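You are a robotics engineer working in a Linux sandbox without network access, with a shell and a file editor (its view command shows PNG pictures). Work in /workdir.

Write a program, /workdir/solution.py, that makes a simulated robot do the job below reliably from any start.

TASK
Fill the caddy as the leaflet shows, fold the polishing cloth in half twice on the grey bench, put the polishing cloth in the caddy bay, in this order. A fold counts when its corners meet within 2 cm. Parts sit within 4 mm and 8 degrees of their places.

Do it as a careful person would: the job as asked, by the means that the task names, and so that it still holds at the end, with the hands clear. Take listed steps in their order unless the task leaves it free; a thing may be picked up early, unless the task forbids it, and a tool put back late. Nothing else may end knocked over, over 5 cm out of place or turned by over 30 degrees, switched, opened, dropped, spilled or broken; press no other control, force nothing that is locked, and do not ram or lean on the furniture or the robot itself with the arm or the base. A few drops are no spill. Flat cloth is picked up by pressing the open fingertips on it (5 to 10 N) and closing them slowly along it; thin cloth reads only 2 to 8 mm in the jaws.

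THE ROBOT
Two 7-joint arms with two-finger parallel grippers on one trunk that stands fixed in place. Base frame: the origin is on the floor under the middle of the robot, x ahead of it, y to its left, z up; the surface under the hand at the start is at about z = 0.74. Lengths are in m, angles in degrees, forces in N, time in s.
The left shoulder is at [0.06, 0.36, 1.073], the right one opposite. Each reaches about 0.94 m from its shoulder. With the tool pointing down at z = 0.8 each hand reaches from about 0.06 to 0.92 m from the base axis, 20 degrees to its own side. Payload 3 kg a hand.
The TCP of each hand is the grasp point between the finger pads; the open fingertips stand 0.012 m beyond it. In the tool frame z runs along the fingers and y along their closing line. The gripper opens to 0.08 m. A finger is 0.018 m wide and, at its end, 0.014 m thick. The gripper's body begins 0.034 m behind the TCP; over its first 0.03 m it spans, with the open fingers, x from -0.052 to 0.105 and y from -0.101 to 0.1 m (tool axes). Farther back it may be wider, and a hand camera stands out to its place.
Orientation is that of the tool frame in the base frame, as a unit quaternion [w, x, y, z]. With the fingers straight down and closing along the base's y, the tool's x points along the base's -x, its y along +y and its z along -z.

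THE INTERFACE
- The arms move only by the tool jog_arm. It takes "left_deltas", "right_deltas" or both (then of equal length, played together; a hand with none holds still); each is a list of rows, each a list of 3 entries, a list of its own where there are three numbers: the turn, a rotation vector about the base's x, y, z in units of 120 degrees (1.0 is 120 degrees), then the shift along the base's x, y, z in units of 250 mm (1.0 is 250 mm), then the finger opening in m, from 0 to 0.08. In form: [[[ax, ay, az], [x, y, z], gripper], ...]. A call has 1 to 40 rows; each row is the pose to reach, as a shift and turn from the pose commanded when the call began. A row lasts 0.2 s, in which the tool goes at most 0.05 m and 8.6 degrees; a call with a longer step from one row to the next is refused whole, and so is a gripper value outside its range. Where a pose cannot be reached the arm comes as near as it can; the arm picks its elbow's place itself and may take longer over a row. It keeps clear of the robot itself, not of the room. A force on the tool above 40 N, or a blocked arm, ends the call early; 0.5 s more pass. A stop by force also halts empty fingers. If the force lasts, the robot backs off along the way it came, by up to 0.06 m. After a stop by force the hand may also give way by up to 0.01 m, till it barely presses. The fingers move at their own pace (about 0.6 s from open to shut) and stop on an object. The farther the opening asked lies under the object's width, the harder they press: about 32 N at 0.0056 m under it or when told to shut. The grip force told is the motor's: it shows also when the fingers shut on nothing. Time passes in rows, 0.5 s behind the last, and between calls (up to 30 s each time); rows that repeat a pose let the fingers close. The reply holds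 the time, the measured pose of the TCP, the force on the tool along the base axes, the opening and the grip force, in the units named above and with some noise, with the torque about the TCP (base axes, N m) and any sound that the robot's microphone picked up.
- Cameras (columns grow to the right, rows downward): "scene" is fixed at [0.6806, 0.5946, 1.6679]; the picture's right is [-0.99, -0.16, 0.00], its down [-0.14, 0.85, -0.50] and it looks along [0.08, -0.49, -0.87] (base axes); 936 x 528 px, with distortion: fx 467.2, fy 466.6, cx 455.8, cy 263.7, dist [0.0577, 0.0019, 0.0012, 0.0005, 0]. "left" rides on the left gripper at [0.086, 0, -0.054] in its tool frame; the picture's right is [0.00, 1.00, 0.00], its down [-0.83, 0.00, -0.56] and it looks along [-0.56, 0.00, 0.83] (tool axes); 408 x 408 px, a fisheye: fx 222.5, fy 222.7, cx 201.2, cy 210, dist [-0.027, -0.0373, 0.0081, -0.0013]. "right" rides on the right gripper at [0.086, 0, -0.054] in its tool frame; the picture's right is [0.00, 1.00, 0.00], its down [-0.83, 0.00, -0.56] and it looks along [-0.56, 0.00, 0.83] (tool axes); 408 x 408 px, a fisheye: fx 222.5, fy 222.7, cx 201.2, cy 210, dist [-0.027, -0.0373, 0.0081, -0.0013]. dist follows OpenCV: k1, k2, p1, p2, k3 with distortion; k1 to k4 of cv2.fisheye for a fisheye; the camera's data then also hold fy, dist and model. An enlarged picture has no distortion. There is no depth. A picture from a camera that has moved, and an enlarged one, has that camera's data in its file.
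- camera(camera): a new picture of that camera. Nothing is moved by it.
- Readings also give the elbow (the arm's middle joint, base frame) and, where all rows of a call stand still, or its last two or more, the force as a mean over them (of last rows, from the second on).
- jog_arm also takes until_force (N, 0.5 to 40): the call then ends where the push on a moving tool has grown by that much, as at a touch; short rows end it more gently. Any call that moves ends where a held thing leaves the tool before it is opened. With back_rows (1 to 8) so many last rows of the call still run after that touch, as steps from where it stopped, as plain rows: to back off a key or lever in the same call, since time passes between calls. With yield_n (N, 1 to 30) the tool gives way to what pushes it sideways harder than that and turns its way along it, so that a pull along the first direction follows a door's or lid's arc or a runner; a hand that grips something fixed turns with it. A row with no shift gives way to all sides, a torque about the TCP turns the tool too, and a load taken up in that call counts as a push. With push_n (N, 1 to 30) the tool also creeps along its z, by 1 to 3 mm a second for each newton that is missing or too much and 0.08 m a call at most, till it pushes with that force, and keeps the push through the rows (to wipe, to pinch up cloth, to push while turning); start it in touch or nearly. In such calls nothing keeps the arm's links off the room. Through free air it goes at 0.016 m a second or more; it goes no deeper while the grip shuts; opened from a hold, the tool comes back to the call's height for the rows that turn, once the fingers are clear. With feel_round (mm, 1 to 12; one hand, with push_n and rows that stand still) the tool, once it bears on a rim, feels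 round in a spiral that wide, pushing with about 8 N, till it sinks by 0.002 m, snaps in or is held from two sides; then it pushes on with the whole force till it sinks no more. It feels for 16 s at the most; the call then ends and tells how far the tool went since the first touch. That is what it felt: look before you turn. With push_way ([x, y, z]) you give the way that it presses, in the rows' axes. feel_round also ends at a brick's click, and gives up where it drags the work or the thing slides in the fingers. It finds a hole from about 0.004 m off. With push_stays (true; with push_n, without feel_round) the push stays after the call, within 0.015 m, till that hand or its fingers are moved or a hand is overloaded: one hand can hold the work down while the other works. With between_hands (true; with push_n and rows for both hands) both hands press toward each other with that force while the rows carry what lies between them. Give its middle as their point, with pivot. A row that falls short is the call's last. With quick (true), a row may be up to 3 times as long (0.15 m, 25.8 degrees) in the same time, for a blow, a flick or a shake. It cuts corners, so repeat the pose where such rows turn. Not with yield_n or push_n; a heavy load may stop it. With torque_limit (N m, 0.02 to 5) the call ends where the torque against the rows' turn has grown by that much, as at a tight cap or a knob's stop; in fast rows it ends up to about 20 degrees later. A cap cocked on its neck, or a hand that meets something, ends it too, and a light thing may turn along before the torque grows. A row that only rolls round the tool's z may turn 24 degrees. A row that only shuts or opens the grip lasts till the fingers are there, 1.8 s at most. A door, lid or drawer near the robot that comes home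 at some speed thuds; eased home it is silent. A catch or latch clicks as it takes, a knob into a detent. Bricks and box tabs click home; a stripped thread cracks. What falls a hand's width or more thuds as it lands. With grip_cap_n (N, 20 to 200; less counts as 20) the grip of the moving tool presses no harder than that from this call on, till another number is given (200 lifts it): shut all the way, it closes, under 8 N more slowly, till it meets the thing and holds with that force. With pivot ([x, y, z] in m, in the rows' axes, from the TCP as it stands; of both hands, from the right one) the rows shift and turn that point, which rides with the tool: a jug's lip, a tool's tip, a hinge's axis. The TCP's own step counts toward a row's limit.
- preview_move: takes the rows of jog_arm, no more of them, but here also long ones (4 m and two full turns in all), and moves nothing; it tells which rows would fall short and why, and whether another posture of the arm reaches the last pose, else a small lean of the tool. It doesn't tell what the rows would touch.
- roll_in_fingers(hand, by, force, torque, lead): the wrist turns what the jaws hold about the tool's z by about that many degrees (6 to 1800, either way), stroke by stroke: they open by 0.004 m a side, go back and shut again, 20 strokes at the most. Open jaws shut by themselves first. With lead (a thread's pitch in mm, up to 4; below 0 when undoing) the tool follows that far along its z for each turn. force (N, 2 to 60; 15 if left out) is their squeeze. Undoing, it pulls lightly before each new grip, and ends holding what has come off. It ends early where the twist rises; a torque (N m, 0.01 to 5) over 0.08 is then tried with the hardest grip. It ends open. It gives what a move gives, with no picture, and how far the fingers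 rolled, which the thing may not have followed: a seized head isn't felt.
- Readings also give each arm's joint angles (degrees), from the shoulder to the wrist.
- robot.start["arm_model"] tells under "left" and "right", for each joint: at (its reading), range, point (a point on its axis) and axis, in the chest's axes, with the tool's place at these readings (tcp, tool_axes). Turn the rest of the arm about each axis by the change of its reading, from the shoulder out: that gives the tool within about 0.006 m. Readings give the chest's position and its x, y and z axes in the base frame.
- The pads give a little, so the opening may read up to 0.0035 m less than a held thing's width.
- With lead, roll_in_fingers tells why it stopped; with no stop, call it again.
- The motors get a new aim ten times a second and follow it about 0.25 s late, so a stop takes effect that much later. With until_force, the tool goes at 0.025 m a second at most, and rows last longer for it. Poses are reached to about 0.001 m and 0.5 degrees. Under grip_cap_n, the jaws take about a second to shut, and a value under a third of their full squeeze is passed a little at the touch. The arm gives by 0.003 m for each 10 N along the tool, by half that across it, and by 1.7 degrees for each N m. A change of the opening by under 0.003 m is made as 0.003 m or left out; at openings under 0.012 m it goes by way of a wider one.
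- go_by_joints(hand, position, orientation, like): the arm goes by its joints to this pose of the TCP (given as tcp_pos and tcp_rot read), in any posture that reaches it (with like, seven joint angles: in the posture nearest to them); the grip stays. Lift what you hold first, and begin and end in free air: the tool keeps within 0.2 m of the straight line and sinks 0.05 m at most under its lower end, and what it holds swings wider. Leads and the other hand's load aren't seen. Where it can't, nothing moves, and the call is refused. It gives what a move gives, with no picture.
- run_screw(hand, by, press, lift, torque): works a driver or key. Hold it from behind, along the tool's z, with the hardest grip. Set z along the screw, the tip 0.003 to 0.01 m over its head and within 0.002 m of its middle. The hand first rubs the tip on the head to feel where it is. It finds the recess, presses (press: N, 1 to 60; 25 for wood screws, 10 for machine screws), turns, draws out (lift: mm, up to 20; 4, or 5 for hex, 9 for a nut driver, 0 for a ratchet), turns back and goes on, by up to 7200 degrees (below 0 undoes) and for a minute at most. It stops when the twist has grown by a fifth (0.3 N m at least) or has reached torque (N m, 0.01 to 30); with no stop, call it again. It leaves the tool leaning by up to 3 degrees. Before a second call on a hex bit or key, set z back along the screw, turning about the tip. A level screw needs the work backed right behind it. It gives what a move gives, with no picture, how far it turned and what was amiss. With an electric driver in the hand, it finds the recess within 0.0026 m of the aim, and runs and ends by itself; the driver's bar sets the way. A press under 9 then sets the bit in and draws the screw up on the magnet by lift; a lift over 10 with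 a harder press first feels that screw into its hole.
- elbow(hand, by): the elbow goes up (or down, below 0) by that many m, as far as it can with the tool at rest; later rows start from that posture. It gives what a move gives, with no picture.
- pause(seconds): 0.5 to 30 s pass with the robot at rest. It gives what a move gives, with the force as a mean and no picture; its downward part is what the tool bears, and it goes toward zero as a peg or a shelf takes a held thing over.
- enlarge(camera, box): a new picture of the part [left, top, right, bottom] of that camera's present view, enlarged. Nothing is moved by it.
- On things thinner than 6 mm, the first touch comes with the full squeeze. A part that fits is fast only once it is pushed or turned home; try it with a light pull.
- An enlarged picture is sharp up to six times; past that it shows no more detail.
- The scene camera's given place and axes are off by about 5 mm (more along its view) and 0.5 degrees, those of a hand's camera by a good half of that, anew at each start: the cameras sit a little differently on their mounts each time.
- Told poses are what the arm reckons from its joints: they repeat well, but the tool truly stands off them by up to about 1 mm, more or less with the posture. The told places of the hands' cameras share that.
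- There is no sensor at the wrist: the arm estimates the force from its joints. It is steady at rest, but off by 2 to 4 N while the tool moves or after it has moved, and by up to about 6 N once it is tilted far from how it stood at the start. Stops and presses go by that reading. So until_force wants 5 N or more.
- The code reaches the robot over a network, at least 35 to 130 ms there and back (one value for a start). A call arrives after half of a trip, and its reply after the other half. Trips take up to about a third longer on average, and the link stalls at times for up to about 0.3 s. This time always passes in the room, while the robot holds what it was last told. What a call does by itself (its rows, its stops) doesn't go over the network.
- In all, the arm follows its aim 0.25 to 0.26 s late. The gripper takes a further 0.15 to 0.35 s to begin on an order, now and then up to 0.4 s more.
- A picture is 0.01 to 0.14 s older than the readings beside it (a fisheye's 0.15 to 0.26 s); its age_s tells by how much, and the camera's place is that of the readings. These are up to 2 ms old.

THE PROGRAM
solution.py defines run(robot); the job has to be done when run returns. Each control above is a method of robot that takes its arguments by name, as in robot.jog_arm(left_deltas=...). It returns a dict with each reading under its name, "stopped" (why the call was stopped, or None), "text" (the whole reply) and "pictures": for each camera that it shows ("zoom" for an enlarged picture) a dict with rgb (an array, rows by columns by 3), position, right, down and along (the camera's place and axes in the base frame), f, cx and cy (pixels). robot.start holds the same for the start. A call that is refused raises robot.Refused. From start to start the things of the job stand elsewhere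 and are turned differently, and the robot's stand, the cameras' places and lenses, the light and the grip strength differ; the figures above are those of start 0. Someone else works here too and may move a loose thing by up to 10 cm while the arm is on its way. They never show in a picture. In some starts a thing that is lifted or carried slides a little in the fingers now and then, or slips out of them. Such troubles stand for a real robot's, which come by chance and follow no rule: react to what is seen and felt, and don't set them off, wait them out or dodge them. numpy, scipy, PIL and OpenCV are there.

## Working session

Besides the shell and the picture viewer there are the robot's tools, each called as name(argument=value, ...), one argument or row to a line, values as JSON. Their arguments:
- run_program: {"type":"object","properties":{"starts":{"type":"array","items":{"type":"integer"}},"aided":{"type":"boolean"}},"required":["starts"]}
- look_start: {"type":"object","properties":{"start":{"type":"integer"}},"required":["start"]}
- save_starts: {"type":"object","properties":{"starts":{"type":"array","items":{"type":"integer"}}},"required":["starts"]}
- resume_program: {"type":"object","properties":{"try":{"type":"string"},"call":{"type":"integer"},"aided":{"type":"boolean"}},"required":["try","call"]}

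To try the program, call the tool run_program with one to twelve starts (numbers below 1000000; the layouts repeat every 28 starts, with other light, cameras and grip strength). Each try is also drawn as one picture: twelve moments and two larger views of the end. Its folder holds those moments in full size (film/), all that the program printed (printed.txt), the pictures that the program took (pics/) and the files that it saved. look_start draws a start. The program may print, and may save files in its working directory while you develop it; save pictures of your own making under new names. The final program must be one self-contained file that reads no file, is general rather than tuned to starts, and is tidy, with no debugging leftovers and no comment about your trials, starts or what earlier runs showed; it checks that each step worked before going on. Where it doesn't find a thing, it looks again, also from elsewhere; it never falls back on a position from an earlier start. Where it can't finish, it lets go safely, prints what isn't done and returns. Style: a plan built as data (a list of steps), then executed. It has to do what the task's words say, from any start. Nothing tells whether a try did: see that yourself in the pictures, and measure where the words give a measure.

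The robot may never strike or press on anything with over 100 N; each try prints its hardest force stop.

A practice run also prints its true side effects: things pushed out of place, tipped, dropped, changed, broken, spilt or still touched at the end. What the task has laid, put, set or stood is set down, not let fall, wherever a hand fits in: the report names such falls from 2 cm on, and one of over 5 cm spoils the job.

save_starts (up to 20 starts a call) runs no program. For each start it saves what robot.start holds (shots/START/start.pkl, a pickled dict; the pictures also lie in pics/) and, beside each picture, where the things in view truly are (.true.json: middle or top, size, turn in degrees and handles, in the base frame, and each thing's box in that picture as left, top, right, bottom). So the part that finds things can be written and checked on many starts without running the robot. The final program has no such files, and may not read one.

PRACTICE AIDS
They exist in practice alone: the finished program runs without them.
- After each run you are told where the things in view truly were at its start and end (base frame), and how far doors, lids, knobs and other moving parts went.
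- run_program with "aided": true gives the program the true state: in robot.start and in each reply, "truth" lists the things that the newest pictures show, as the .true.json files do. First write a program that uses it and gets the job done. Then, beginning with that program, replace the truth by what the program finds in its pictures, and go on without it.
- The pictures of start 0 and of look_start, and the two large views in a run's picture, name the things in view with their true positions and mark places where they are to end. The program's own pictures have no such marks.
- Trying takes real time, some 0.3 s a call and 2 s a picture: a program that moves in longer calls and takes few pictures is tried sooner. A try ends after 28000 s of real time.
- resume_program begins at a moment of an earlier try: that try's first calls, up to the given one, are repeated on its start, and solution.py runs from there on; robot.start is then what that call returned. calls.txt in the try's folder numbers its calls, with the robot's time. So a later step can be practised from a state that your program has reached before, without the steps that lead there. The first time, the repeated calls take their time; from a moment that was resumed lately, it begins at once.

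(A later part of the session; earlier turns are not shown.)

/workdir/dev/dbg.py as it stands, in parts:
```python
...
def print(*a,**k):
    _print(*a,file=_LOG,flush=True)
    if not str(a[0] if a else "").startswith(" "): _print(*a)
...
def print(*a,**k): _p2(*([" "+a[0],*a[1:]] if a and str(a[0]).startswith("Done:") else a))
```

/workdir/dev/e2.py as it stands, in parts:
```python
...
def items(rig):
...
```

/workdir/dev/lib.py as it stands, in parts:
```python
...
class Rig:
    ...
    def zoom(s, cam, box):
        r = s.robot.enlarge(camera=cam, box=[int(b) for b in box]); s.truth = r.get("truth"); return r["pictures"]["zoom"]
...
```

run_program(
  starts=[1047,1048,1049,1050,1052,1053,1054,1055,1056,1057,1058,1079],
  aided=false,
)

```text
start 1047: the program ran to its end; ended at 536 s after 325 calls; force stops 0; side effects: none; picture: runs/087_start1047/film.png
truly, at the start (base frame, m): care caddy middle [0.638, 0.395, 0.752], turned -90.0 degrees; pocket spray middle [0.638, -0.225, 0.789], turned -90.0 degrees; swab tube middle [0.726, -0.203, 0.776], turned -96.0 degrees; dusting brush middle [0.545, -0.2, 0.781], turned -77.0 degrees; polishing cloth middle [0.641, 0.036, 0.755], its own corners [[0.673, 0.102, 0.746], [0.61, 0.059, 0.741], [0.599, -0.083, 0.741], [0.745, 0.063, 0.741]], 25% lying open; grey bench top [0.838, 0.125, 0.74], turned -90.0 degrees; caddy bay top [0.61, 0.395, 0.744], turned -90.0 degrees
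truly, at the end (base frame, m): care caddy middle [0.638, 0.395, 0.752], turned -90.0 degrees; pocket spray middle [0.736, 0.462, 0.793], turned -17.0 degrees; swab tube middle [0.736, 0.391, 0.78], turned -79.0 degrees; dusting brush middle [0.736, 0.326, 0.785], turned -48.0 degrees; polishing cloth middle [0.607, 0.395, 0.748], its own corners [[0.535, 0.324, 0.748], [0.541, 0.33, 0.749], [0.542, 0.328, 0.751], [0.54, 0.326, 0.746]], 27% lying open; grey bench top [0.838, 0.125, 0.74], turned -90.0 degrees; caddy bay top [0.61, 0.395, 0.744], turned -90.0 degrees
Done: measure the bench's edge and the hand cameras
Done: stand the pocket spray in its socket
Done: stand the swab tube in its socket
Done: stand the dusting brush in its socket
Done: spread the cloth out
Done: fold the cloth in half
Done: fold the cloth in half again
Done: press the fold flat
Done: lay the cloth in the bay
Done: see that the cloth lies within the bay
Done: press its corners flat
The job is done.

start 1048: the program ran to its end; ended at 519 s after 319 calls; force stops 0; side effects: none; picture: runs/087_start1048/film.png
truly, at the start (base frame, m): care caddy middle [0.586, 0.401, 0.752], turned -89.0 degrees; pocket spray middle [0.588, -0.225, 0.789], turned -90.0 degrees; swab tube middle [0.684, -0.216, 0.776], turned -70.0 degrees; dusting brush middle [0.479, -0.218, 0.781], turned -70.0 degrees; polishing cloth middle [0.591, 0.036, 0.755], its own corners [[0.623, 0.102, 0.746], [0.56, 0.059, 0.741], [0.549, -0.083, 0.741], [0.695, 0.063, 0.741]], 25% lying open; grey bench top [0.788, 0.125, 0.74], turned -90.0 degrees; caddy bay top [0.558, 0.401, 0.744], turned -89.0 degrees
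truly, at the end (base frame, m): care caddy middle [0.586, 0.401, 0.752], turned -89.0 degrees; pocket spray middle [0.682, 0.469, 0.793], turned -10.0 degrees; swab tube middle [0.684, 0.398, 0.78], turned -45.0 degrees; dusting brush middle [0.685, 0.335, 0.785], turned -42.0 degrees; polishing cloth middle [0.555, 0.398, 0.748], its own corners [[0.483, 0.329, 0.747], [0.487, 0.334, 0.749], [0.487, 0.332, 0.75], [0.489, 0.33, 0.745]], 26% lying open; grey bench top [0.788, 0.125, 0.74], turned -90.0 degrees; caddy bay top [0.558, 0.401, 0.744], turned -89.0 degrees
Done: measure the bench's edge and the hand cameras
Done: stand the pocket spray in its socket
Done: stand the swab tube in its socket
Done: stand the dusting brush in its socket
Done: spread the cloth out
Done: fold the cloth in half
Done: fold the cloth in half again
Done: press the fold flat
Done: lay the cloth in the bay
Done: see that the cloth lies within the bay
Done: press its corners flat
The job is done.

start 1049: the program ran to its end; ended at 534 s after 324 calls; force stops 0; side effects: none; picture: runs/087_start1049/film.png
truly, at the start (base frame, m): care caddy middle [0.762, 0.316, 0.752], turned -174.0 degrees; pocket spray middle [0.638, -0.275, 0.789], turned -90.0 degrees; swab tube middle [0.726, -0.263, 0.776], turned -87.0 degrees; dusting brush middle [0.524, -0.257, 0.781], turned -77.0 degrees; polishing cloth middle [0.641, -0.014, 0.755], its own corners [[0.673, 0.052, 0.746], [0.61, 0.008, 0.741], [0.599, -0.133, 0.741], [0.745, 0.013, 0.741]], 25% lying open; grey bench top [0.838, 0.075, 0.74], turned -90.0 degrees; caddy bay top [0.759, 0.344, 0.744], turned -174.0 degrees
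truly, at the end (base frame, m): care caddy middle [0.762, 0.316, 0.752], turned -174.0 degrees; pocket spray middle [0.839, 0.226, 0.793], turned -31.0 degrees; swab tube middle [0.77, 0.218, 0.78], turned -50.0 degrees; dusting brush middle [0.705, 0.21, 0.785], turned -25.0 degrees; polishing cloth middle [0.759, 0.346, 0.747], its own corners [[0.679, 0.41, 0.747], [0.682, 0.405, 0.748], [0.684, 0.403, 0.754], [0.684, 0.405, 0.745]], 27% lying open; grey bench top [0.838, 0.075, 0.74], turned -90.0 degrees; caddy bay top [0.759, 0.344, 0.744], turned -174.0 degrees
Done: measure the bench's edge and the hand cameras
Done: stand the pocket spray in its socket
Done: stand the swab tube in its socket
Done: stand the dusting brush in its socket
Done: spread the cloth out
Done: fold the cloth in half
Done: fold the cloth in half again
Done: press the fold flat
Done: lay the cloth in the bay
Done: see that the cloth lies within the bay
Done: press its corners flat
The job is done.

start 1050: the program ran to its end; ended at 524 s after 314 calls; force stops 0; side effects: none; picture: runs/087_start1050/film.png
truly, at the start (base frame, m): care caddy middle [0.676, 0.477, 0.752], turned 87.0 degrees; pocket spray middle [0.538, -0.225, 0.789], turned -90.0 degrees; swab tube middle [0.632, -0.201, 0.776], turned -89.0 degrees; dusting brush middle [0.451, -0.209, 0.781], turned -101.0 degrees; polishing cloth middle [0.541, 0.036, 0.755], its own corners [[0.573, 0.102, 0.746], [0.51, 0.059, 0.741], [0.499, -0.083, 0.741], [0.645, 0.063, 0.741]], 25% lying open; grey bench top [0.738, 0.125, 0.74], turned -90.0 degrees; caddy bay top [0.704, 0.476, 0.744], turned 87.0 degrees; care caddy leaflet middle [0.95, 0.162, 0.873], turned -83.0 degrees
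truly, at the end (base frame, m): care caddy middle [0.676, 0.477, 0.752], turned 87.0 degrees; pocket spray middle [0.575, 0.416, 0.793], turned -7.0 degrees; swab tube middle [0.578, 0.486, 0.78], turned 31.0 degrees; dusting brush middle [0.582, 0.55, 0.785], turned -1.0 degrees; polishing cloth middle [0.705, 0.475, 0.747], its own corners [[0.77, 0.397, 0.748], [0.765, 0.4, 0.749], [0.766, 0.404, 0.754], [0.769, 0.402, 0.746]], 27% lying open; grey bench top [0.738, 0.125, 0.74], turned -90.0 degrees; caddy bay top [0.704, 0.476, 0.744], turned 87.0 degrees
Done: measure the bench's edge and the hand cameras
Done: stand the pocket spray in its socket
Done: stand the swab tube in its socket
Done: stand the dusting brush in its socket
Done: spread the cloth out
Done: fold the cloth in half
Done: fold the cloth in half again
Done: press the fold flat
Done: lay the cloth in the bay
Done: see that the cloth lies within the bay
Done: press its corners flat
The job is done.

start 1052: the program ran to its end; ended at 526 s after 315 calls; force stops 0; side effects: none; picture: runs/087_start1052/film.png
truly, at the start (base frame, m): care caddy middle [0.637, 0.345, 0.752], turned -90.0 degrees; pocket spray middle [0.638, -0.275, 0.789], turned -90.0 degrees; swab tube middle [0.717, -0.259, 0.776], turned -77.0 degrees; dusting brush middle [0.532, -0.287, 0.781], turned -70.0 degrees; polishing cloth middle [0.641, -0.014, 0.755], its own corners [[0.673, 0.052, 0.746], [0.61, 0.008, 0.741], [0.599, -0.133, 0.741], [0.745, 0.013, 0.741]], 25% lying open; grey bench top [0.838, 0.075, 0.74], turned -90.0 degrees; caddy bay top [0.609, 0.345, 0.744], turned -90.0 degrees
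truly, at the end (base frame, m): care caddy middle [0.637, 0.345, 0.752], turned -90.0 degrees; pocket spray middle [0.735, 0.411, 0.793], turned -17.0 degrees; swab tube middle [0.734, 0.34, 0.78], turned -61.0 degrees; dusting brush middle [0.734, 0.276, 0.785], turned -39.0 degrees; polishing cloth middle [0.607, 0.342, 0.748], its own corners [[0.533, 0.279, 0.747], [0.527, 0.282, 0.747], [0.531, 0.28, 0.75], [0.535, 0.285, 0.745]], 26% lying open; grey bench top [0.838, 0.075, 0.74], turned -90.0 degrees; caddy bay top [0.609, 0.345, 0.744], turned -90.0 degrees
Done: measure the bench's edge and the hand cameras
Done: stand the pocket spray in its socket
Done: stand the swab tube in its socket
Done: stand the dusting brush in its socket
Done: spread the cloth out
Done: fold the cloth in half
Done: fold the cloth in half again
Done: press the fold flat
Done: lay the cloth in the bay
Done: see that the cloth lies within the bay
Done: press its corners flat
The job is done.

start 1053: the program ran to its end; ended at 542 s after 347 calls; force stops 0; side effects: none; picture: runs/087_start1053/film.png
truly, at the start (base frame, m): care caddy middle [0.539, 0.36, 0.752], turned -89.0 degrees; pocket spray middle [0.538, -0.225, 0.789], turned -90.0 degrees; swab tube middle [0.63, -0.202, 0.776], turned -96.0 degrees; dusting brush middle [0.442, -0.206, 0.781], turned -87.0 degrees; polishing cloth middle [0.541, 0.036, 0.755], its own corners [[0.573, 0.102, 0.746], [0.51, 0.059, 0.741], [0.499, -0.083, 0.741], [0.645, 0.063, 0.741]], 25% lying open; grey bench top [0.738, 0.125, 0.74], turned -90.0 degrees; caddy bay top [0.511, 0.359, 0.744], turned -89.0 degrees; care caddy leaflet middle [0.939, 0.046, 0.873], turned -87.0 degrees
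truly, at the end (base frame, m): care caddy middle [0.541, 0.36, 0.752], turned -88.0 degrees; pocket spray middle [0.637, 0.43, 0.793], turned -4.0 degrees; swab tube middle [0.64, 0.361, 0.78], turned -64.0 degrees; dusting brush middle [0.642, 0.296, 0.785], turned -38.0 degrees; polishing cloth middle [0.511, 0.358, 0.748], its own corners [[0.44, 0.286, 0.747], [0.443, 0.291, 0.749], [0.445, 0.293, 0.754], [0.446, 0.287, 0.745]], 27% lying open; grey bench top [0.738, 0.125, 0.74], turned -90.0 degrees; caddy bay top [0.514, 0.359, 0.744], turned -88.0 degrees
Done: measure the bench's edge and the hand cameras
Done: stand the pocket spray in its socket
Done: stand the swab tube in its socket
Done: stand the dusting brush in its socket
Done: spread the cloth out
Done: fold the cloth in half
Done: fold the cloth in half again
Done: press the fold flat
Done: lay the cloth in the bay
Done: see that the cloth lies within the bay
Done: press its corners flat
The job is done.

start 1054: the program ran to its end; ended at 558 s after 334 calls; force stops 0; side effects: none; picture: runs/087_start1054/film.png
truly, at the start (base frame, m): care caddy middle [0.691, 0.423, 0.752], turned -89.0 degrees; pocket spray middle [0.688, -0.225, 0.789], turned -90.0 degrees; swab tube middle [0.796, -0.206, 0.776], turned -109.0 degrees; dusting brush middle [0.603, -0.226, 0.781], turned -97.0 degrees; polishing cloth middle [0.691, 0.036, 0.755], its own corners [[0.723, 0.102, 0.746], [0.66, 0.058, 0.741], [0.649, -0.083, 0.741], [0.795, 0.063, 0.741]], 25% lying open; grey bench top [0.888, 0.125, 0.74], turned -90.0 degrees; caddy bay top [0.663, 0.422, 0.744], turned -89.0 degrees
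truly, at the end (base frame, m): care caddy middle [0.691, 0.423, 0.752], turned -89.0 degrees; pocket spray middle [0.788, 0.492, 0.793], turned -22.0 degrees; swab tube middle [0.788, 0.421, 0.78], turned -98.0 degrees; dusting brush middle [0.791, 0.357, 0.785], turned -70.0 degrees; polishing cloth middle [0.662, 0.418, 0.748], its own corners [[0.586, 0.351, 0.748], [0.59, 0.355, 0.749], [0.595, 0.354, 0.754], [0.591, 0.352, 0.746]], 27% lying open; grey bench top [0.888, 0.125, 0.74], turned -90.0 degrees; caddy bay top [0.663, 0.422, 0.744], turned -89.0 degrees
Done: measure the bench's edge and the hand cameras
Done: stand the pocket spray in its socket
Done: stand the swab tube in its socket
Done: stand the dusting brush in its socket
Done: spread the cloth out
Done: fold the cloth in half
Done: fold the cloth in half again
Done: press the fold flat
Done: lay the cloth in the bay
Done: see that the cloth lies within the bay
Done: press its corners flat
The job is done.

start 1055: the program ran to its end; ended at 528 s after 320 calls; force stops 0; side effects: none; picture: runs/087_start1055/film.png
truly, at the start (base frame, m): care caddy middle [0.718, 0.419, 0.752], turned 163.0 degrees; pocket spray middle [0.588, -0.275, 0.789], turned -90.0 degrees; swab tube middle [0.683, -0.256, 0.776], turned -64.0 degrees; dusting brush middle [0.496, -0.27, 0.781], turned -83.0 degrees; polishing cloth middle [0.591, -0.014, 0.755], its own corners [[0.623, 0.052, 0.746], [0.56, 0.009, 0.741], [0.549, -0.133, 0.741], [0.695, 0.013, 0.741]], 25% lying open; grey bench top [0.788, 0.075, 0.74], turned -90.0 degrees; caddy bay top [0.726, 0.446, 0.744], turned 163.0 degrees; care caddy leaflet middle [0.99, 0.096, 0.873], turned -93.0 degrees
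truly, at the end (base frame, m): care caddy middle [0.718, 0.419, 0.752], turned 163.0 degrees; pocket spray middle [0.751, 0.306, 0.793], turned -20.0 degrees; swab tube middle [0.685, 0.326, 0.78], turned 30.0 degrees; dusting brush middle [0.625, 0.346, 0.785], turned -13.0 degrees; polishing cloth middle [0.723, 0.448, 0.747], its own corners [[0.68, 0.538, 0.747], [0.68, 0.535, 0.749], [0.676, 0.529, 0.749], [0.681, 0.534, 0.745]], 27% lying open; grey bench top [0.788, 0.075, 0.74], turned -90.0 degrees; caddy bay top [0.726, 0.446, 0.744], turned 163.0 degrees
Done: measure the bench's edge and the hand cameras
Done: stand the pocket spray in its socket
Done: stand the swab tube in its socket
Done: stand the dusting brush in its socket
Done: spread the cloth out
Done: fold the cloth in half
Done: fold the cloth in half again
Done: press the fold flat
Done: lay the cloth in the bay
Done: see that the cloth lies within the bay
Done: press its corners flat
The job is done.

start 1056: the program ran to its end; ended at 506 s after 316 calls; force stops 0; side effects: none; picture: runs/087_start1056/film.png
truly, at the start (base frame, m): care caddy middle [0.639, 0.388, 0.752], turned -90.0 degrees; pocket spray middle [0.638, -0.225, 0.789], turned -90.0 degrees; swab tube middle [0.721, -0.204, 0.776], turned -64.0 degrees; dusting brush middle [0.533, -0.23, 0.781], turned -108.0 degrees; polishing cloth middle [0.641, 0.036, 0.755], its own corners [[0.673, 0.102, 0.746], [0.61, 0.058, 0.741], [0.599, -0.083, 0.741], [0.745, 0.063, 0.741]], 25% lying open; grey bench top [0.838, 0.125, 0.74], turned -90.0 degrees; caddy bay top [0.611, 0.388, 0.744], turned -90.0 degrees
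truly, at the end (base frame, m): care caddy middle [0.639, 0.388, 0.752], turned -90.0 degrees; pocket spray middle [0.737, 0.454, 0.793], turned -23.0 degrees; swab tube middle [0.738, 0.383, 0.78], turned -56.0 degrees; dusting brush middle [0.738, 0.319, 0.785], turned -80.0 degrees; polishing cloth middle [0.608, 0.385, 0.748], its own corners [[0.533, 0.315, 0.747], [0.542, 0.323, 0.749], [0.542, 0.32, 0.75], [0.54, 0.317, 0.745]], 27% lying open; grey bench top [0.838, 0.125, 0.74], turned -90.0 degrees; caddy bay top [0.611, 0.388, 0.744], turned -90.0 degrees
Done: measure the bench's edge and the hand cameras
Done: stand the pocket spray in its socket
Done: stand the swab tube in its socket
Done: stand the dusting brush in its socket
Done: spread the cloth out
Done: fold the cloth in half
Done: fold the cloth in half again
Done: press the fold flat
Done: lay the cloth in the bay
Done: see that the cloth lies within the bay
Done: press its corners flat
The job is done.

start 1057: the program ran to its end; ended at 529 s after 317 calls; force stops 0; side effects: none; picture: runs/087_start1057/film.png
truly, at the start (base frame, m): care caddy middle [0.584, 0.366, 0.752], turned -90.0 degrees; pocket spray middle [0.588, -0.275, 0.789], turned -90.0 degrees; swab tube middle [0.703, -0.274, 0.776], turned -81.0 degrees; dusting brush middle [0.469, -0.255, 0.781], turned -69.0 degrees; polishing cloth middle [0.591, -0.014, 0.755], its own corners [[0.623, 0.052, 0.746], [0.56, 0.009, 0.741], [0.549, -0.133, 0.741], [0.695, 0.013, 0.741]], 25% lying open; grey bench top [0.788, 0.075, 0.74], turned -90.0 degrees; caddy bay top [0.556, 0.366, 0.744], turned -90.0 degrees
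truly, at the end (base frame, m): care caddy middle [0.584, 0.366, 0.752], turned -90.0 degrees; pocket spray middle [0.682, 0.432, 0.793], turned -5.0 degrees; swab tube middle [0.681, 0.362, 0.78], turned -55.0 degrees; dusting brush middle [0.683, 0.298, 0.785], turned -34.0 degrees; polishing cloth middle [0.553, 0.364, 0.748], its own corners [[0.477, 0.298, 0.747], [0.48, 0.299, 0.749], [0.485, 0.297, 0.751], [0.482, 0.3, 0.745]], 27% lying open; grey bench top [0.788, 0.075, 0.74], turned -90.0 degrees; caddy bay top [0.556, 0.366, 0.744], turned -90.0 degrees
Done: measure the bench's edge and the hand cameras
Done: stand the pocket spray in its socket
Done: stand the swab tube in its socket
Done: stand the dusting brush in its socket
Done: spread the cloth out
Done: fold the cloth in half
Done: fold the cloth in half again
Done: press the fold flat
Done: lay the cloth in the bay
Done: see that the cloth lies within the bay
Done: press its corners flat
The job is done.

start 1058: the program ran to its end; ended at 516 s after 316 calls; force stops 0; side effects: none; picture: runs/087_start1058/film.png
truly, at the start (base frame, m): care caddy middle [0.601, 0.253, 0.752], turned 5.0 degrees; pocket spray middle [0.488, -0.275, 0.789], turned -90.0 degrees; swab tube middle [0.578, -0.275, 0.776], turned -90.0 degrees; dusting brush middle [0.399, -0.246, 0.781], turned -101.0 degrees; polishing cloth middle [0.491, -0.014, 0.755], its own corners [[0.523, 0.052, 0.746], [0.46, 0.008, 0.741], [0.449, -0.133, 0.741], [0.595, 0.013, 0.741]], 25% lying open; grey bench top [0.688, 0.075, 0.74], turned -90.0 degrees; caddy bay top [0.604, 0.225, 0.744], turned 5.0 degrees; care caddy leaflet middle [0.893, 0.155, 0.873], turned -81.0 degrees
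truly, at the end (base frame, m): care caddy middle [0.601, 0.253, 0.752], turned 5.0 degrees; pocket spray middle [0.526, 0.344, 0.793], turned -3.0 degrees; swab tube middle [0.597, 0.351, 0.78], turned -31.0 degrees; dusting brush middle [0.66, 0.356, 0.785], turned -20.0 degrees; polishing cloth middle [0.6, 0.22, 0.749], its own corners [[0.532, 0.148, 0.745], [0.539, 0.147, 0.749], [0.541, 0.147, 0.751], [0.54, 0.15, 0.745]], 26% lying open; grey bench top [0.688, 0.075, 0.74], turned -90.0 degrees; caddy bay top [0.604, 0.225, 0.744], turned 5.0 degrees; care caddy leaflet middle [0.893, 0.155, 0.873], turned -81.0 degrees
Done: measure the bench's edge and the hand cameras
Done: stand the pocket spray in its socket
Done: stand the swab tube in its socket
Done: stand the dusting brush in its socket
Done: spread the cloth out
Done: fold the cloth in half
Done: fold the cloth in half again
Done: press the fold flat
Done: lay the cloth in the bay
Done: see that the cloth lies within the bay
Done: press its corners flat
The job is done.

start 1079: the program ran to its end; ended at 567 s after 346 calls; force stops 0; side effects: none; picture: runs/087_start1079/film.png
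truly, at the start (base frame, m): care caddy middle [0.854, 0.251, 0.752], turned -9.0 degrees; pocket spray middle [0.738, -0.225, 0.789], turned -90.0 degrees; swab tube middle [0.831, -0.225, 0.776], turned -90.0 degrees; dusting brush middle [0.627, -0.216, 0.781], turned -68.0 degrees; polishing cloth middle [0.739, 0.04, 0.754], its own corners [[0.771, 0.109, 0.741], [0.704, 0.051, 0.741], [0.688, -0.073, 0.741], [0.853, 0.072, 0.741]], 28% lying open; grey bench top [0.938, 0.125, 0.74], turned -90.0 degrees; caddy bay top [0.85, 0.223, 0.744], turned -9.0 degrees
truly, at the end (base frame, m): care caddy middle [0.814, 0.251, 0.752], turned -10.0 degrees; pocket spray middle [0.766, 0.359, 0.793], turned -37.0 degrees; swab tube middle [0.835, 0.346, 0.78], turned -6.0 degrees; dusting brush middle [0.898, 0.336, 0.785], turned 4.0 degrees; polishing cloth middle [0.808, 0.221, 0.749], its own corners [[0.72, 0.17, 0.747], [0.73, 0.169, 0.748], [0.729, 0.167, 0.75], [0.729, 0.17, 0.745]], 26% lying open; grey bench top [0.938, 0.125, 0.74], turned -90.0 degrees; caddy bay top [0.809, 0.224, 0.744], turned -10.0 degrees
Done: measure the bench's edge and the hand cameras
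Done: stand the pocket spray in its socket
Done: stand the swab tube in its socket
Done: stand the dusting brush in its socket
Done: spread the cloth out
Done: fold the cloth in half
Done: fold the cloth in half again
Done: press the fold flat
Done: lay the cloth in the bay
Done: see that the cloth lies within the bay
Done: press its corners flat
The job is done.
```

```bash
cd /workdir; cp -r src src_087; cp solution.py solution_087.py; cmp solution.py runs/087_start1047/solution.py && echo same; cat > /tmp/ver.py <<'E'
import numpy as np, cv2, glob
D={1047:([.638,.395],-90,[[.736,.462],[.736,.391],[.736,.326]],[.607,.395],[[535,324,748],[541,330,749],[542,328,751],[540,326,746]]),
1048:([.586,.401],-89,[[.682,.469],[.684,.398],[.685,.335]],[.555,.398],[[483,329,747],[487,334,749],[487,332,750],[489,330,745]]),
1049:([.762,.316],-174,[[.839,.226],[.77,.218],[.705,.21]],[.759,.346],[[679,410,747],[682,405,748],[684,403,754],[684,405,745]]),
1050:([.676,.477],87,[[.575,.416],[.578,.486],[.582,.55]],[.705,.475],[[770,397,748],[765,400,749],[766,404,754],[769,402,746]]),
1052:([.637,.345],-90,[[.735,.411],[.734,.34],[.734,.276]],[.607,.342],[[533,279,747],[527,282,747],[531,280,750],[535,285,745]]),
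1053:([.541,.36],-88,[[.637,.43],[.64,.361],[.642,.296]],[.511,.358],[[440,286,747],[443,291,749],[445,293,754],[446,287,745]]),
1054:([.691,.423],-89,[[.788,.492],[.788,.421],[.791,.357]],[.662,.418],[[586,351,748],[590,355,749],[595,354,754],[591,352,746]]),
1055:([.718,.419],163,[[.751,.306],[.685,.326],[.625,.346]],[.723,.448],[[680,538,747],[680,535,749],[676,529,749],[681,534,745]]),
1056:([.639,.388],-90,[[.737,.454],[.738,.383],[.738,.319]],[.608,.385],[[533,315,747],[542,323,749],[542,320,750],[540,317,745]]),
1057:([.584,.366],-90,[[.682,.432],[.681,.362],[.683,.298]],[.553,.364],[[477,298,747],[480,299,749],[485,297,751],[482,300,745]]),
1058:([.601,.253],5,[[.526,.344],[.597,.351],[.66,.356]],[.6,.22],[[532,148,745],[539,147,749],[541,147,751],[540,150,745]]),
1079:([.814,.251],-10,[[.766,.359],[.835,.346],[.898,.336]],[.808,.221],[[720,170,747],[730,169,748],[729,167,750],[729,170,745]])}
ims=[]
for s,(c,yaw,parts,mid,oc) in D.items():
    a=np.radians(yaw); u=np.array([np.cos(a),np.sin(a)]); v=np.array([-u[1],u[0]]); c=np.array(c)
    off=[round(1000*float(np.linalg.norm(c+u*k+v*.098-p)),1) for k,p in zip((-.0655,.0045,.0685),parts)]
    oc=np.array(oc); print(s,"parts off mm",off,"cloth off bay mm",round(1000*np.linalg.norm(c-.028*v-mid)),"corners mm",round(np.linalg.norm(oc[:,None]-oc[None],axis=-1).max(),1))
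    im=cv2.imread(sorted(glob.glob(f"runs/087_start{s}/pics/*zoom.png"))[-1]); im=cv2.resize(im,(400,400),interpolation=cv2.INTER_AREA); cv2.putText(im,str(s),(5,22),0,0.7,(0,255,255),2); ims.append(im)
cv2.imwrite("/tmp/m.png",np.vstack([np.hstack(ims[i:i+4]) for i in range(0,12,4)]))
E
python3 /tmp/ver.py; grep -n -i "debug\|truth\|open(\|pickle\|start [0-9]\|trial" solution.py
```

```text
same
1047 parts off mm [1.5, 0.5, 0.5] cloth off bay mm 3 corners mm 8.6
1048 parts off mm [1.2, 0.2, 0.8] cloth off bay mm 4 corners mm 6.7
1049 parts off mm [1.7, 2.2, 1.6] cloth off bay mm 2 corners mm 11.1
1050 parts off mm [0.8, 0.7, 0.6] cloth off bay mm 1 corners mm 10.0
1052 parts off mm [0.5, 1.1, 1.1] cloth off bay mm 4 corners mm 8.8
1053 parts off mm [1.2, 2.3, 1.2] cloth off bay mm 2 corners mm 11.1
1054 parts off mm [1.8, 1.3, 1.1] cloth off bay mm 5 corners mm 11.2
1055 parts off mm [1.0, 0.6, 1.3] cloth off bay mm 4 corners mm 10.0
1056 parts off mm [0.5, 1.1, 1.1] cloth off bay mm 4 corners mm 12.2
1057 parts off mm [0.5, 1.1, 1.1] cloth off bay mm 4 corners mm 9.0
1058 parts off mm [1.5, 0.1, 0.9] cloth off bay mm 6 corners mm 10.9
1079 parts off mm [0.5, 0.9, 0.6] cloth off bay mm 3 corners mm 10.1
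```

View /tmp/m.png

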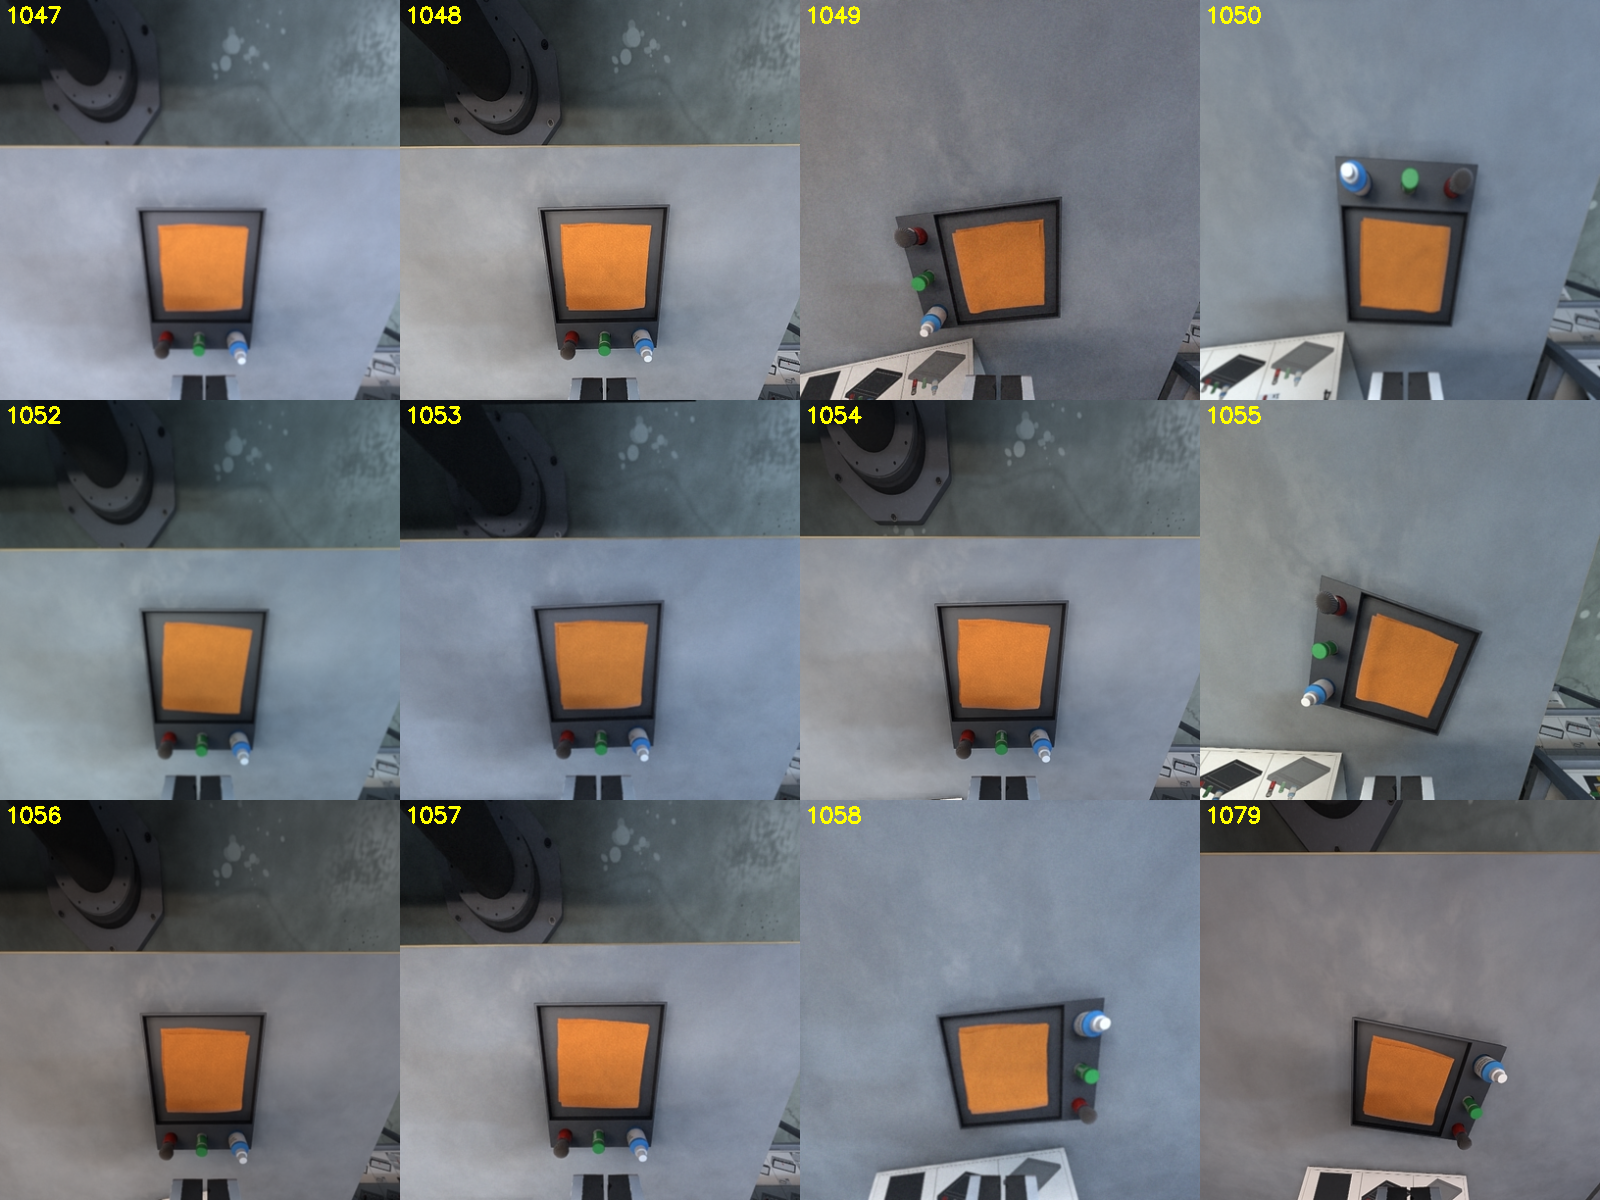

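View /workdir/runs/087_start1079/film.png

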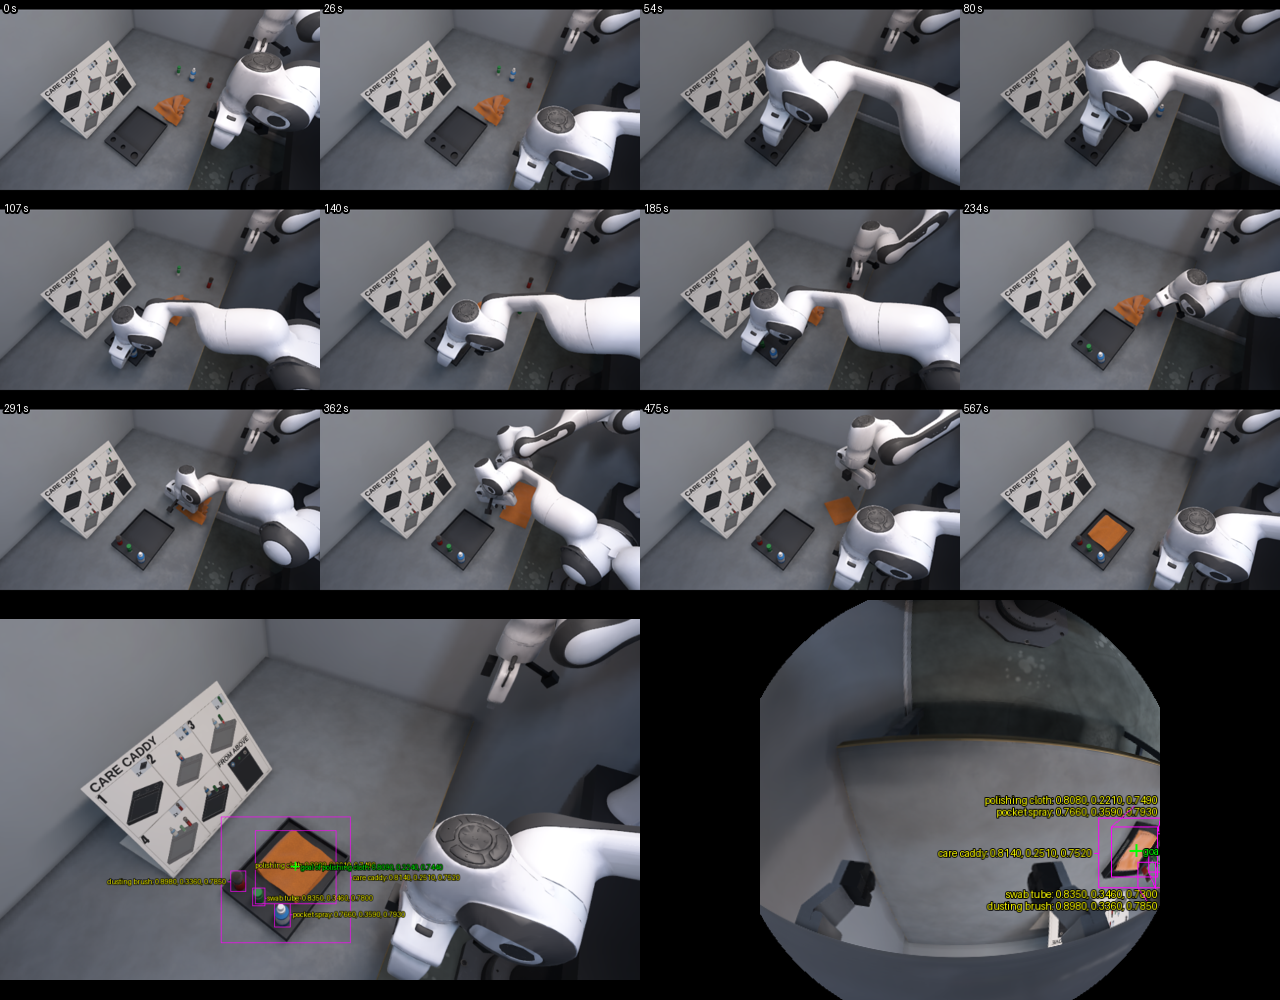

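```bash
cd /workdir; for r in runs/*; do n=${r#runs/}; n=${n%%_*}; case $n in 064|070|080|083|087) continue;; esac; if [ -f $r/solution.py ] && ! grep -q "truth" $r/solution.py; then echo "$r lines=$(wc -l < $r/solution.py) calls=$(wc -l < $r/calls.txt) | $(tail -1 $r/printed.txt | cut -c1-80)"; fi; done; grep -l "Trouble" runs/0{64,70,80,83,87}_*/printed.txt | while read f; do echo "$f: $(grep Trouble $f | cut -c1-130 | head -3 | tr '\n' '|')"; done; cmp solution.py solution_087.py && echo final-intact
```

```text
runs/005_start18 lines=5 calls=6 | 7.07 times; it has an f, cx and cy of its own
runs/065_start1007 lines=7 calls=265 | chest axes: [[1.0, 0.0, 0.0], [0.0, 1.0, 0.0], [0.0, 0.0, 1.0]]
runs/064_start1005/printed.txt: Trouble (stand the dusting brush in its socket): stopped in row 3 (left hand): the force on the tool passed its limit at 40 N (the|Trouble (stand the dusting brush in its socket): stopped in row 4 (left hand): the held thing left the tool; the commanded pose is|
runs/064_start1006/printed.txt: Trouble (stand the pocket spray in its socket): stopped in row 3 (right hand): the held thing left the tool; the commanded pose is|
runs/064_start1007/printed.txt: Trouble (stand the pocket spray in its socket): stopped in row 3 (right hand): the held thing left the tool; the commanded pose is|Trouble (fold the cloth in half again): the folded cloth's corners do not meet|Trouble (spread the cloth out): the cloth is no longer where it was|
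runs/070_start1014/printed.txt: Trouble (stand the pocket spray in its socket): stopped in row 3 (left hand): the held thing left the tool; the commanded pose is |
runs/070_start1017/printed.txt: Trouble (stand the swab tube in its socket): the swab tube does not go into its socket|
runs/070_start1021/printed.txt: Trouble (stand the pocket spray in its socket): the left hand cannot hold the pocket spray there|
runs/070_start1022/printed.txt: Trouble (stand the pocket spray in its socket): stopped in row 3 (right hand): the held thing left the tool; the commanded pose is|
runs/070_start1023/printed.txt: Trouble (spread the cloth out): the cloth does not come to lie flat|
runs/080_start1025/printed.txt: Trouble (stand the pocket spray in its socket): stopped in row 3 (left hand): the held thing left the tool; the commanded pose is |
runs/083_start1039/printed.txt: Trouble (stand the pocket spray in its socket): stopped in row 3 (left hand): the held thing left the tool; the commanded pose is |Trouble (press its corners flat): the cloth is no longer where it was|
runs/083_start1051/printed.txt: Trouble (press its corners flat): the folded cloth's corners do not meet|Trouble (spread the cloth out): the cloth is no longer where it was|Trouble (spread the cloth out): the cloth is no longer where it was|
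final-intact
```

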